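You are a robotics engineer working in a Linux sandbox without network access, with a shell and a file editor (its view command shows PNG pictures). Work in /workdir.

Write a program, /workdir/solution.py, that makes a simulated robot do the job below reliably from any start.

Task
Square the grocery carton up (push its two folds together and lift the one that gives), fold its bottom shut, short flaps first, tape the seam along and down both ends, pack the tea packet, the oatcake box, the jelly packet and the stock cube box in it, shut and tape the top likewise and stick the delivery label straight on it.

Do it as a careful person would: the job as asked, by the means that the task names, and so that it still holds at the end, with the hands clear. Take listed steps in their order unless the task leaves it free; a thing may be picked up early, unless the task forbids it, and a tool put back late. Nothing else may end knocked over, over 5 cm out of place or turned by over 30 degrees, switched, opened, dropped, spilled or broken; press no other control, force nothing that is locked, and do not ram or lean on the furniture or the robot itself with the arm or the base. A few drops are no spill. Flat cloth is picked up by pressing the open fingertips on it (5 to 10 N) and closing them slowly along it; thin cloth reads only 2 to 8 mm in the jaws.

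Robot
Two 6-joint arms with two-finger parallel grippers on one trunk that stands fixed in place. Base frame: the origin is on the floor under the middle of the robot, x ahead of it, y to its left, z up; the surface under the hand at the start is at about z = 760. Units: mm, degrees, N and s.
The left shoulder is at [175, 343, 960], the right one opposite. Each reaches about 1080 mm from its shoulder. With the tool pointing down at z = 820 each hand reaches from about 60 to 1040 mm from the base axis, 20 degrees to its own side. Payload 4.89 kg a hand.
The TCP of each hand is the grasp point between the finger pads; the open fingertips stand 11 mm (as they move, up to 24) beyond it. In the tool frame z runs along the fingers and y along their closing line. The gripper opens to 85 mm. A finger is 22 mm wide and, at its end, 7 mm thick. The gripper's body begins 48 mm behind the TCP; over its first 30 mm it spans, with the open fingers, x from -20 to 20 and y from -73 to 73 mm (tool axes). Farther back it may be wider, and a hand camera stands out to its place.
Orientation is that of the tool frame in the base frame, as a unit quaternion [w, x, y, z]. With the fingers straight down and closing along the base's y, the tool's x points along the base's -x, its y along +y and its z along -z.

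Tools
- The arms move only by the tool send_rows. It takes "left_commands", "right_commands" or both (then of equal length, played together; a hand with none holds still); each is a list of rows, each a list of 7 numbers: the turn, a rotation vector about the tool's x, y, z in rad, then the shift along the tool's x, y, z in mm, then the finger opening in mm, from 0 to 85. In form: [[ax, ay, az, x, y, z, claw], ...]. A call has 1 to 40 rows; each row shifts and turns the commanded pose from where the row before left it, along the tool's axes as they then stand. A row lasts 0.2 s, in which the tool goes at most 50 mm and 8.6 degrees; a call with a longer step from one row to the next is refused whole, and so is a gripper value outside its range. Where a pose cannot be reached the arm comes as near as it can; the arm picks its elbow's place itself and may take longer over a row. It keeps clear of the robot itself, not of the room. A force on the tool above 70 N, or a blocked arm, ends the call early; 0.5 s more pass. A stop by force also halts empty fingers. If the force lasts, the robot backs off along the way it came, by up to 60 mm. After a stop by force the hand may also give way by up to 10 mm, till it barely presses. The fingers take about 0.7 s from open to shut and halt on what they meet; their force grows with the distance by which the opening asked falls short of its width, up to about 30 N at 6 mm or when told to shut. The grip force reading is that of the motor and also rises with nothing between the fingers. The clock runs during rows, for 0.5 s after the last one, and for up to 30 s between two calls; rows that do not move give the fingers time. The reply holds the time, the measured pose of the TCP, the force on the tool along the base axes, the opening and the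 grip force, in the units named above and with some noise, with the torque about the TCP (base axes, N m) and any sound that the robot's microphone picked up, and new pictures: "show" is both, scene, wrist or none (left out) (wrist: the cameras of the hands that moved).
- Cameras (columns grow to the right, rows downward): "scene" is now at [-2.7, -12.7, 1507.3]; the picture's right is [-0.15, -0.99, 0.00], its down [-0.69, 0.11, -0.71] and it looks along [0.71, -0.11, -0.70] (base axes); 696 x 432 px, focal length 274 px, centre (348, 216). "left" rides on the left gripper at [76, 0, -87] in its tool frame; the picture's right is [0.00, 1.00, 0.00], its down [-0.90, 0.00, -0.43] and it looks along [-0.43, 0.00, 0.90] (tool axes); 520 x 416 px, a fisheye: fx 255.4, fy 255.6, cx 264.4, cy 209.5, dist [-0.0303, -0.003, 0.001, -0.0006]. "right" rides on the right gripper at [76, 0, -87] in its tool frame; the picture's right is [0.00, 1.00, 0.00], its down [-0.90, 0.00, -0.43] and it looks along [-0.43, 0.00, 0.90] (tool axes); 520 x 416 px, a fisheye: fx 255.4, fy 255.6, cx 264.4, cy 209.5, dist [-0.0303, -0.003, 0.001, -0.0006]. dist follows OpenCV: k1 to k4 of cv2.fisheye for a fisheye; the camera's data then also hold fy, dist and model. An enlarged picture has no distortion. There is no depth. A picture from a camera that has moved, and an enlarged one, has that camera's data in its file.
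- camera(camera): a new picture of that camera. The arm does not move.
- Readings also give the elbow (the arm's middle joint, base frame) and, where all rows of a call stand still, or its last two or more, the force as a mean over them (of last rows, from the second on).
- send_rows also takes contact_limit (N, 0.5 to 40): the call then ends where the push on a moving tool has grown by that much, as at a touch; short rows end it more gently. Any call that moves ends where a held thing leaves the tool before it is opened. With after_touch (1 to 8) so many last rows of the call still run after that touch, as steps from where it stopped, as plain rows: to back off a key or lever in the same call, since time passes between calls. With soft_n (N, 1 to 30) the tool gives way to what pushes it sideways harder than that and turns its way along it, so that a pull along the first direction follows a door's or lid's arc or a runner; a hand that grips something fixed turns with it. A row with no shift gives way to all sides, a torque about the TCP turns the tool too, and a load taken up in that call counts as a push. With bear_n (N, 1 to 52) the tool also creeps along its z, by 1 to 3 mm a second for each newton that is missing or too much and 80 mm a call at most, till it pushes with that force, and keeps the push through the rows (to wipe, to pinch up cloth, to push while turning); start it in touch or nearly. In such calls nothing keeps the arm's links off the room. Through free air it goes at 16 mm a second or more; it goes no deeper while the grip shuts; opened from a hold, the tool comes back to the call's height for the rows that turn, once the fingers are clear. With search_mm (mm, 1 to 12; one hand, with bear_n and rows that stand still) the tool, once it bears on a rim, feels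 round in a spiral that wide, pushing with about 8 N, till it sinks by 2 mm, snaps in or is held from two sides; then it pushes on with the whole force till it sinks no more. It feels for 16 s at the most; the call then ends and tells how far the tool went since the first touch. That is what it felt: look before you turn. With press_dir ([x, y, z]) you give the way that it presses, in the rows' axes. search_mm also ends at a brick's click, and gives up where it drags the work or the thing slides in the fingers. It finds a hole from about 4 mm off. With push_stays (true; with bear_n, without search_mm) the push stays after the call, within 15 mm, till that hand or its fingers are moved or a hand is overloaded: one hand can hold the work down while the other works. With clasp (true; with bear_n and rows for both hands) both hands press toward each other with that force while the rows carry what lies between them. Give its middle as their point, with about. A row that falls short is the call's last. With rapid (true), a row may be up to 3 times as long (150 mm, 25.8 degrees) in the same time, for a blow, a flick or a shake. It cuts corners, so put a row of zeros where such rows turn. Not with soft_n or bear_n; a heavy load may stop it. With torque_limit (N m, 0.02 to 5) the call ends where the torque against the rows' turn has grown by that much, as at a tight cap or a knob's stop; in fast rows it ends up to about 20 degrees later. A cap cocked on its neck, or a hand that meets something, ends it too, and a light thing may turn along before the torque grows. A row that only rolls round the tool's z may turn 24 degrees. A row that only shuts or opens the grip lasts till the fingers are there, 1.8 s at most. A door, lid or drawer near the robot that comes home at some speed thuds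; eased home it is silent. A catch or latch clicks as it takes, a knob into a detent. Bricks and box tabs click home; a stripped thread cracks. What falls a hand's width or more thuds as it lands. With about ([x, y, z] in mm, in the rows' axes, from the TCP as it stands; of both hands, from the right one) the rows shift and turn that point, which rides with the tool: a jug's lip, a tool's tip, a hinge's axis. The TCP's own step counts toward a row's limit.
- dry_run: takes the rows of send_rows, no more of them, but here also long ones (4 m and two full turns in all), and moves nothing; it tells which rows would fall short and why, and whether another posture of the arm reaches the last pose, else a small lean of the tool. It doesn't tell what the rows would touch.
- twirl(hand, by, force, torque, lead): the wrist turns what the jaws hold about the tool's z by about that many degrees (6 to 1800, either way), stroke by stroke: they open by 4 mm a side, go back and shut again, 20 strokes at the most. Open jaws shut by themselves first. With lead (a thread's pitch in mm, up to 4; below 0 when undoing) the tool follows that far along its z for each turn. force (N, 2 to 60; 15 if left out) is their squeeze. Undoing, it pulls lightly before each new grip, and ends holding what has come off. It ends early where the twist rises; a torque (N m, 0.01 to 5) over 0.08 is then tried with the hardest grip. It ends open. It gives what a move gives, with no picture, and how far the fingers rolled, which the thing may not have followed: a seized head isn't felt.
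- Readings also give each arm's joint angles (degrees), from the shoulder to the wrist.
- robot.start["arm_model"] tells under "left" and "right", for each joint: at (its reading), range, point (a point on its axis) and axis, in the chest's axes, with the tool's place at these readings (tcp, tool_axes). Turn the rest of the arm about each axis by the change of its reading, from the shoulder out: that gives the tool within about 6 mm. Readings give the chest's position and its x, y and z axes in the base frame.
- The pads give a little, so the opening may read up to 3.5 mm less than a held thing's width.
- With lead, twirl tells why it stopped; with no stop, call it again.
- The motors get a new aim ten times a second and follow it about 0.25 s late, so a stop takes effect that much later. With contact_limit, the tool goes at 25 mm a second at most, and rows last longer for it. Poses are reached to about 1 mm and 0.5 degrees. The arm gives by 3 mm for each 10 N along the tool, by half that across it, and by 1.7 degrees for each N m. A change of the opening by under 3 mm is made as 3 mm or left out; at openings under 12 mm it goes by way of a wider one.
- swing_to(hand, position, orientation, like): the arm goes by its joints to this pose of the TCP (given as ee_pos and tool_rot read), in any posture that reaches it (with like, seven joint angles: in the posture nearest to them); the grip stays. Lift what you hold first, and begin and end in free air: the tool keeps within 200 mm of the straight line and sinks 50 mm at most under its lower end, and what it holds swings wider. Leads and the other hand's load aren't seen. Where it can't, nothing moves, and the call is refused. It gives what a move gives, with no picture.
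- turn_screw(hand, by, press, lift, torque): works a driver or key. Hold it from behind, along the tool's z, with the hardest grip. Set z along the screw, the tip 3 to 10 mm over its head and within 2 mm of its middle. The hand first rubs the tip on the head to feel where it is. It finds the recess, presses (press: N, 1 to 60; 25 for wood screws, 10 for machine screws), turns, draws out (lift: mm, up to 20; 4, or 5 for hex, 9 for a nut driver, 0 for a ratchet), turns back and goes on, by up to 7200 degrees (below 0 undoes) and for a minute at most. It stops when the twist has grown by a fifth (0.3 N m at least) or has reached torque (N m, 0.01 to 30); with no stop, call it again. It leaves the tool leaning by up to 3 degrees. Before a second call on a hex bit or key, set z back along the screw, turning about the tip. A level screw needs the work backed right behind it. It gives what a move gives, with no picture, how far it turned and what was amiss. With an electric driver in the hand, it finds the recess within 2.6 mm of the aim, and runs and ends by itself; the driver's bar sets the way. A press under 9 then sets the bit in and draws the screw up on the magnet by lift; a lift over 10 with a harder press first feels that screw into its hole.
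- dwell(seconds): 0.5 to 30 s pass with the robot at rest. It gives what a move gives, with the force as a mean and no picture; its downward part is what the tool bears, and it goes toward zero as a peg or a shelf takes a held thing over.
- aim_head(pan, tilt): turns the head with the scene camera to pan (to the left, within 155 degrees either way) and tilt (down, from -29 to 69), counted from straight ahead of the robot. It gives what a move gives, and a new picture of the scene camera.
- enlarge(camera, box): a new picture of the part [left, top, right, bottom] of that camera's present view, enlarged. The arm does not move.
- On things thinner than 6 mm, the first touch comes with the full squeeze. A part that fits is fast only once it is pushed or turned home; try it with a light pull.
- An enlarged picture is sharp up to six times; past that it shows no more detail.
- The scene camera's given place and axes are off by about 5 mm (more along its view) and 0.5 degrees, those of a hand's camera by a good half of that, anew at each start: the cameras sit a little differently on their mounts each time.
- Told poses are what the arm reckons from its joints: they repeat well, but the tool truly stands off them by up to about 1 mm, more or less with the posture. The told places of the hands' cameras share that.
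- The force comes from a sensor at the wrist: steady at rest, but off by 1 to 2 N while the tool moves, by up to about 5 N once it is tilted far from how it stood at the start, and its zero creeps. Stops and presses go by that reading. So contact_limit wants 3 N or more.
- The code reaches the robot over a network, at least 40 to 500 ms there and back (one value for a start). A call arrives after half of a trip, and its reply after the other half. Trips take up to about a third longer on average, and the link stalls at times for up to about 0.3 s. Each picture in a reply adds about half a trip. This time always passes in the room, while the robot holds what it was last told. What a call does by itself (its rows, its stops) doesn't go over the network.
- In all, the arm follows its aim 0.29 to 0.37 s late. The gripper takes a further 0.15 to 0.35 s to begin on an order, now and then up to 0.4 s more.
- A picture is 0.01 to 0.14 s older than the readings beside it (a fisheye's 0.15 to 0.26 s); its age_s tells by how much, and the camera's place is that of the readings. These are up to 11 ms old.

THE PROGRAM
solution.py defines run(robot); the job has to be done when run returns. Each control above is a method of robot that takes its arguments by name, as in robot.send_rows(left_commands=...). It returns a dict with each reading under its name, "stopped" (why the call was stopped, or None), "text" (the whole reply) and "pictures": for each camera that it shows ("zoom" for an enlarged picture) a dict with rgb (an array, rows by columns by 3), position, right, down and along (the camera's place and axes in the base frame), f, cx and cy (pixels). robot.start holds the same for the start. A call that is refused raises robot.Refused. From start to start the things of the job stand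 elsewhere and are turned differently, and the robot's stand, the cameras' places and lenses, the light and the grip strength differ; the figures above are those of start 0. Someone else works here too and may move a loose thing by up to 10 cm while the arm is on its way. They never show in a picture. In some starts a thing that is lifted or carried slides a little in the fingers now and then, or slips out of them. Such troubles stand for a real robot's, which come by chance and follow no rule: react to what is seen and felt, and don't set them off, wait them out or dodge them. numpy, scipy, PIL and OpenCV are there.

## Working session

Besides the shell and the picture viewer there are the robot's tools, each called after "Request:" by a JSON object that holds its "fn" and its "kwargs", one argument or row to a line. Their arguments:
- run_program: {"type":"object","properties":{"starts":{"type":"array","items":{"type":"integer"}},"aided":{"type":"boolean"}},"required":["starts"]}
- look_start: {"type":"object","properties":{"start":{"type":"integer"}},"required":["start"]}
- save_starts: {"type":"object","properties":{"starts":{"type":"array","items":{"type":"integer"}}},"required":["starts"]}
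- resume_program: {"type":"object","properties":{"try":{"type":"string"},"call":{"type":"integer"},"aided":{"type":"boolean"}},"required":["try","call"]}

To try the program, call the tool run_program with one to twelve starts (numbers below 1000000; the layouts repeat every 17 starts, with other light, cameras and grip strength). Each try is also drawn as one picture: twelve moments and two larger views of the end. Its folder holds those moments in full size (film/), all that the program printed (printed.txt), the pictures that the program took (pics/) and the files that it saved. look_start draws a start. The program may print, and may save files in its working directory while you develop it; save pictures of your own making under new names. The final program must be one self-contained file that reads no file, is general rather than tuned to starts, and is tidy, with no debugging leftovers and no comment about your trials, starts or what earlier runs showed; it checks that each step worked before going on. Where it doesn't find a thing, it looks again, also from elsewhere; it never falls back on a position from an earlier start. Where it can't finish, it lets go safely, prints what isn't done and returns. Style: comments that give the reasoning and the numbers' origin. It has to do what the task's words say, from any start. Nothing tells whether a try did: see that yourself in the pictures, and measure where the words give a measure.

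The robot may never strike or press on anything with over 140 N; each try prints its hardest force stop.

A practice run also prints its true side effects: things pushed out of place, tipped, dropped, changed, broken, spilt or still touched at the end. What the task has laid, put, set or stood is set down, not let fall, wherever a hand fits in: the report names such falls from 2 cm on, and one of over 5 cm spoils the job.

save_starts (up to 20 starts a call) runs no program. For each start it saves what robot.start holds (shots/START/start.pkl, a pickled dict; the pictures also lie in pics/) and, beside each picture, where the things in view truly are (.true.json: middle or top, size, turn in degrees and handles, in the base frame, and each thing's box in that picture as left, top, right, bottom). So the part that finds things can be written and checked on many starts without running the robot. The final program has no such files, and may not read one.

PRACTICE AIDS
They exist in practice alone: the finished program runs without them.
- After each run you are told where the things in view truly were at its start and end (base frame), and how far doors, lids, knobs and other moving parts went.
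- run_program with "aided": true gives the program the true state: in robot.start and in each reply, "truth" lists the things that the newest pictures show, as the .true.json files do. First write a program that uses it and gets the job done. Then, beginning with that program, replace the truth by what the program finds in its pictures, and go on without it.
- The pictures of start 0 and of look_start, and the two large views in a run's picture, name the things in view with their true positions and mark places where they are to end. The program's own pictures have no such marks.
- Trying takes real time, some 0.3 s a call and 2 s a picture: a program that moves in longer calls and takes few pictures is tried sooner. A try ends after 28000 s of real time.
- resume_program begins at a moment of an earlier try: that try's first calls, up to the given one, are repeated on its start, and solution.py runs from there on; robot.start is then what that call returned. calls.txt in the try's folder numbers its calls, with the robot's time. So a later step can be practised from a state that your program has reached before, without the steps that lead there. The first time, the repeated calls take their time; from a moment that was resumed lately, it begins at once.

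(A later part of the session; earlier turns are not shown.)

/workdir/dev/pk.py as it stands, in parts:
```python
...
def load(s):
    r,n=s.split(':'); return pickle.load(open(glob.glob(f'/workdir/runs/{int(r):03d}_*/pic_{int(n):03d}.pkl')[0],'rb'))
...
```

View /tmp/m0.png

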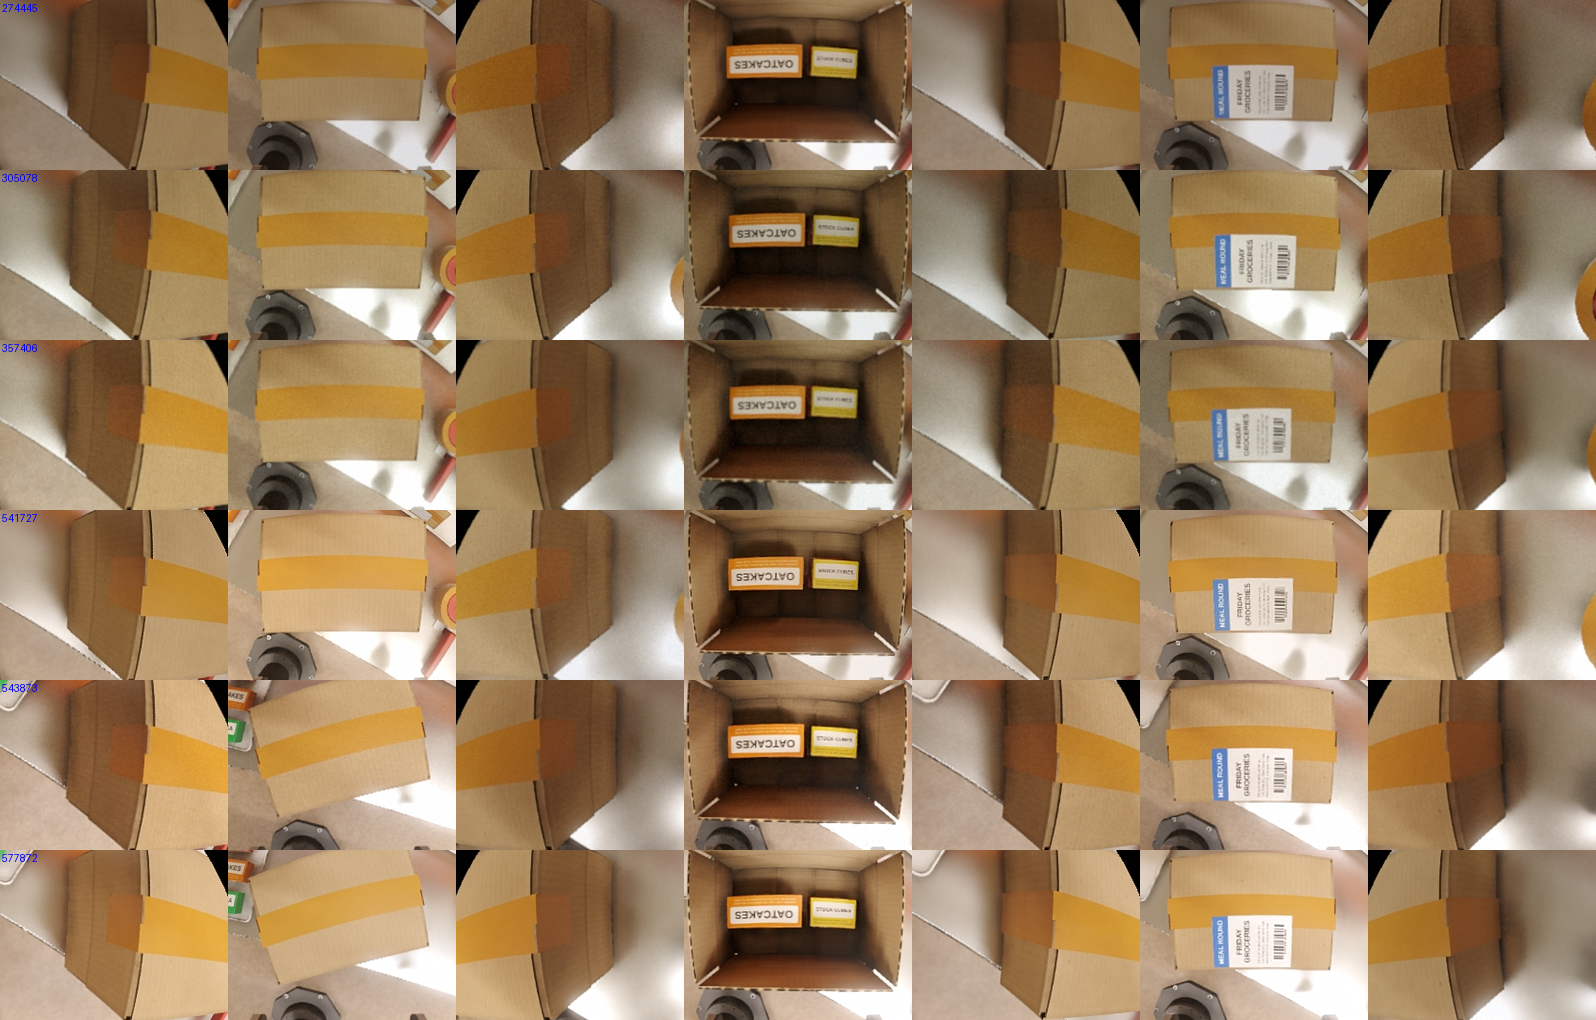

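View /tmp/m1.png

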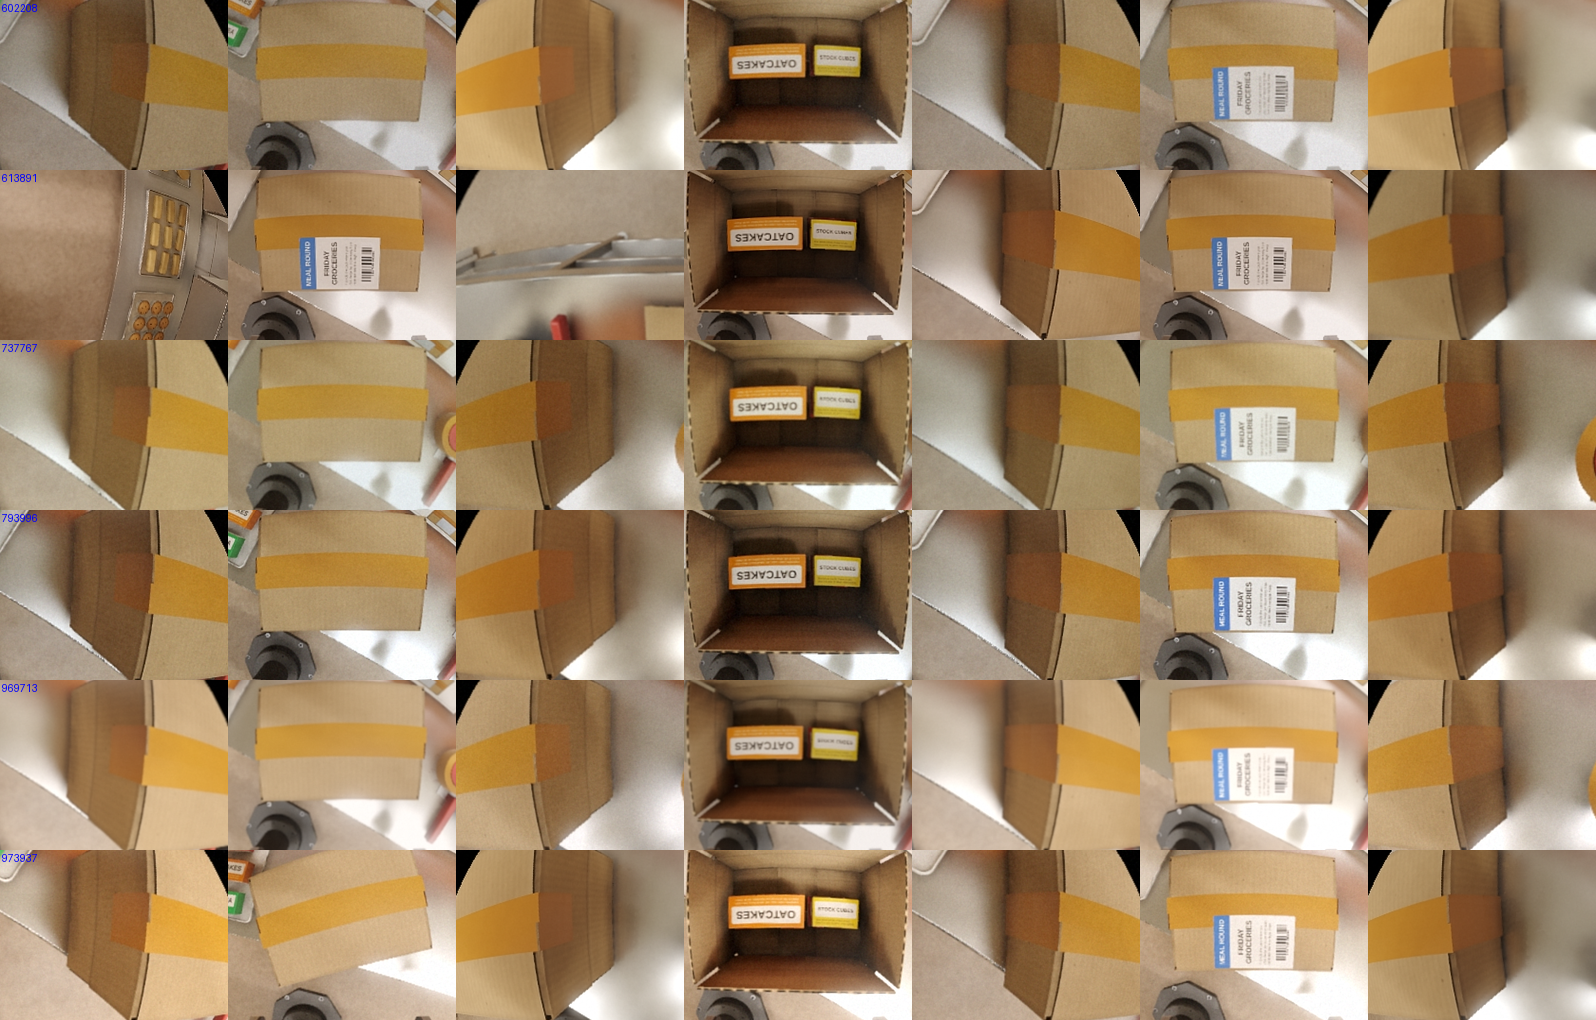

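```bash
cd /workdir; python3 - <<'E'
import glob, json, re
from PIL import Image, ImageDraw
W,H=200,150
im=Image.new('RGB',(W*8,H*5))
def put(f,k,box,t=''):
    a=Image.open(f).convert('RGB').crop(box).resize((W,H),Image.LANCZOS); ImageDraw.Draw(a).text((2,2),t,fill=(0,255,255)); im.paste(a,(k%8*W,k//8*H))
for r,d in enumerate(sorted(glob.glob('runs/087*'))):
    fs=sorted(glob.glob(d+'/pics/*_*.png'))[3:]; P=[json.load(open(f[:-3]+'json'))['position'] for f in fs]
    tray=[i for i in range(15,len(fs)) if 'left' in fs[i] and P[i][1]>215 and abs(P[i][2]-1090)<8 and abs(P[i-1][2]-1167)<12 and abs(P[i+1][2]-1167)<12]
    put(fs[tray[0]+1],3*r,(130,50,400,252),d.split('start')[1]); put(fs[tray[2]+1],3*r+1,(130,50,400,252))
    put(sorted(glob.glob(d+'/film/*.png'))[-1],3*r+2,(140,90,500,360))
d='runs/087_start613891/pics/'
put(d+'251_left.png',37,(280,60,520,240),'613891 bottom'); put(d+'248_left.png',38,(130,50,400,252)); put(d+'256_right.png',39,(10,60,250,240))
im.save('/tmp/m.png')
E
```

```text
(no output)
```

View /tmp/m.png

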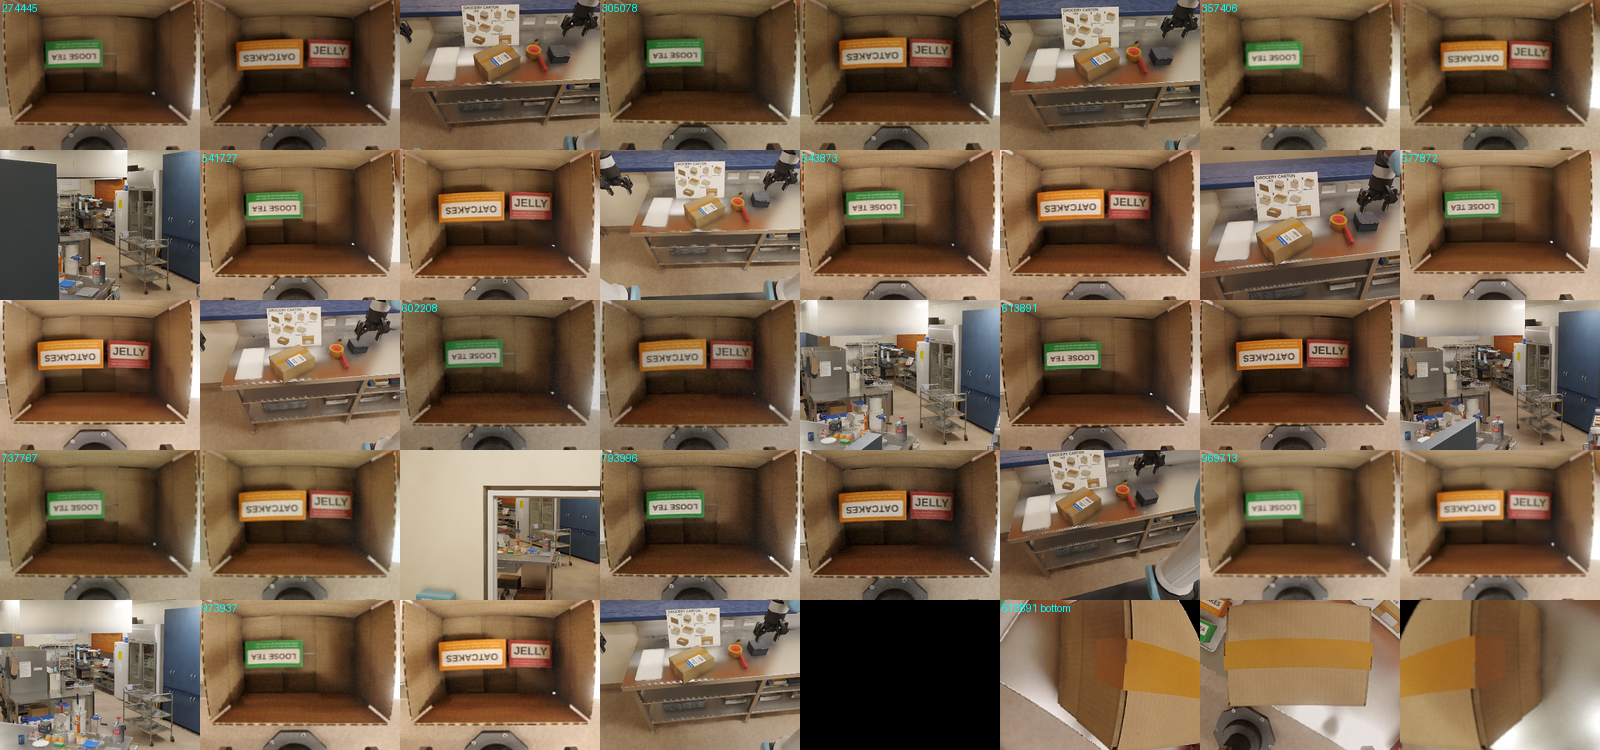

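View /workdir/runs/087_start613891/film.png

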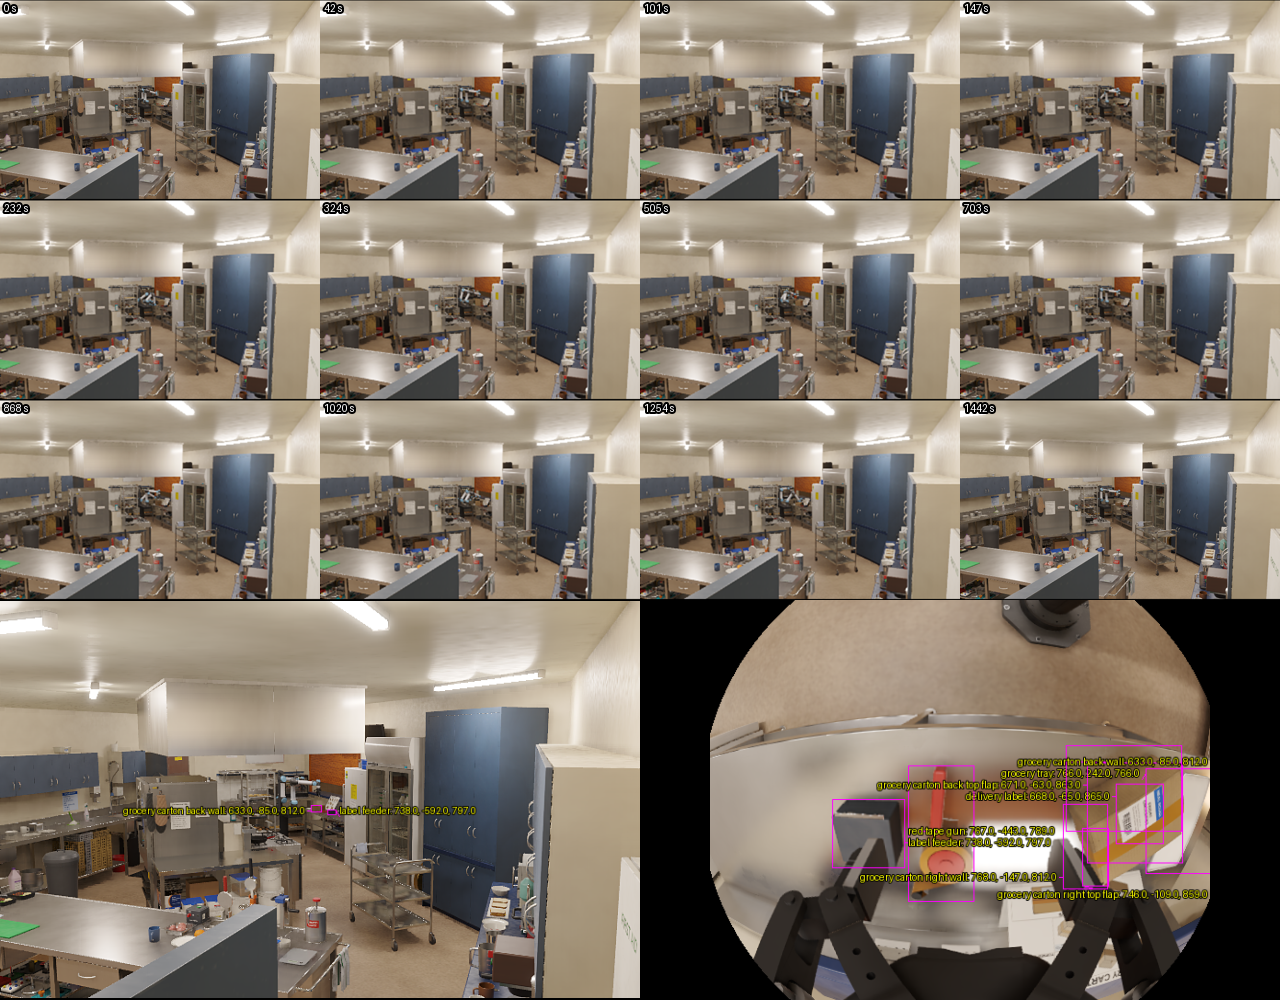

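```bash
cd /workdir; ls runs/087_start613891/film; for d in runs/087*; do echo "$d: $(tr '\n' '|' < $d/printed.txt)"; done; grep -c aim_head solution.py; cmp solution.py dev/old/v10/solution.py && echo "solution.py = tested v10"
```

```text
00_0s.png
01_42s.png
02_101s.png
03_147s.png
04_232s.png
05_324s.png
06_505s.png
07_703s.png
08_868s.png
09_1020s.png
10_1254s.png
11_1442s.png
runs/087_start274445: The carton is packed, taped and labelled.|
runs/087_start305078: The carton is packed, taped and labelled.|
runs/087_start357406: The carton is packed, taped and labelled.|
runs/087_start541727: The carton is packed, taped and labelled.|
runs/087_start543873: The carton is packed, taped and labelled.|
runs/087_start577872: Trouble: the stock cube box slipped out of the fingers|The carton is packed, taped and labelled.|
runs/087_start602208: The carton is packed, taped and labelled.|
runs/087_start613891: The carton is packed, taped and labelled.|
runs/087_start737767: The carton is packed, taped and labelled.|
runs/087_start793996: The carton is packed, taped and labelled.|
runs/087_start969713: The carton is packed, taped and labelled.|
runs/087_start973937: The carton is packed, taped and labelled.|
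0
solution.py = tested v10
```

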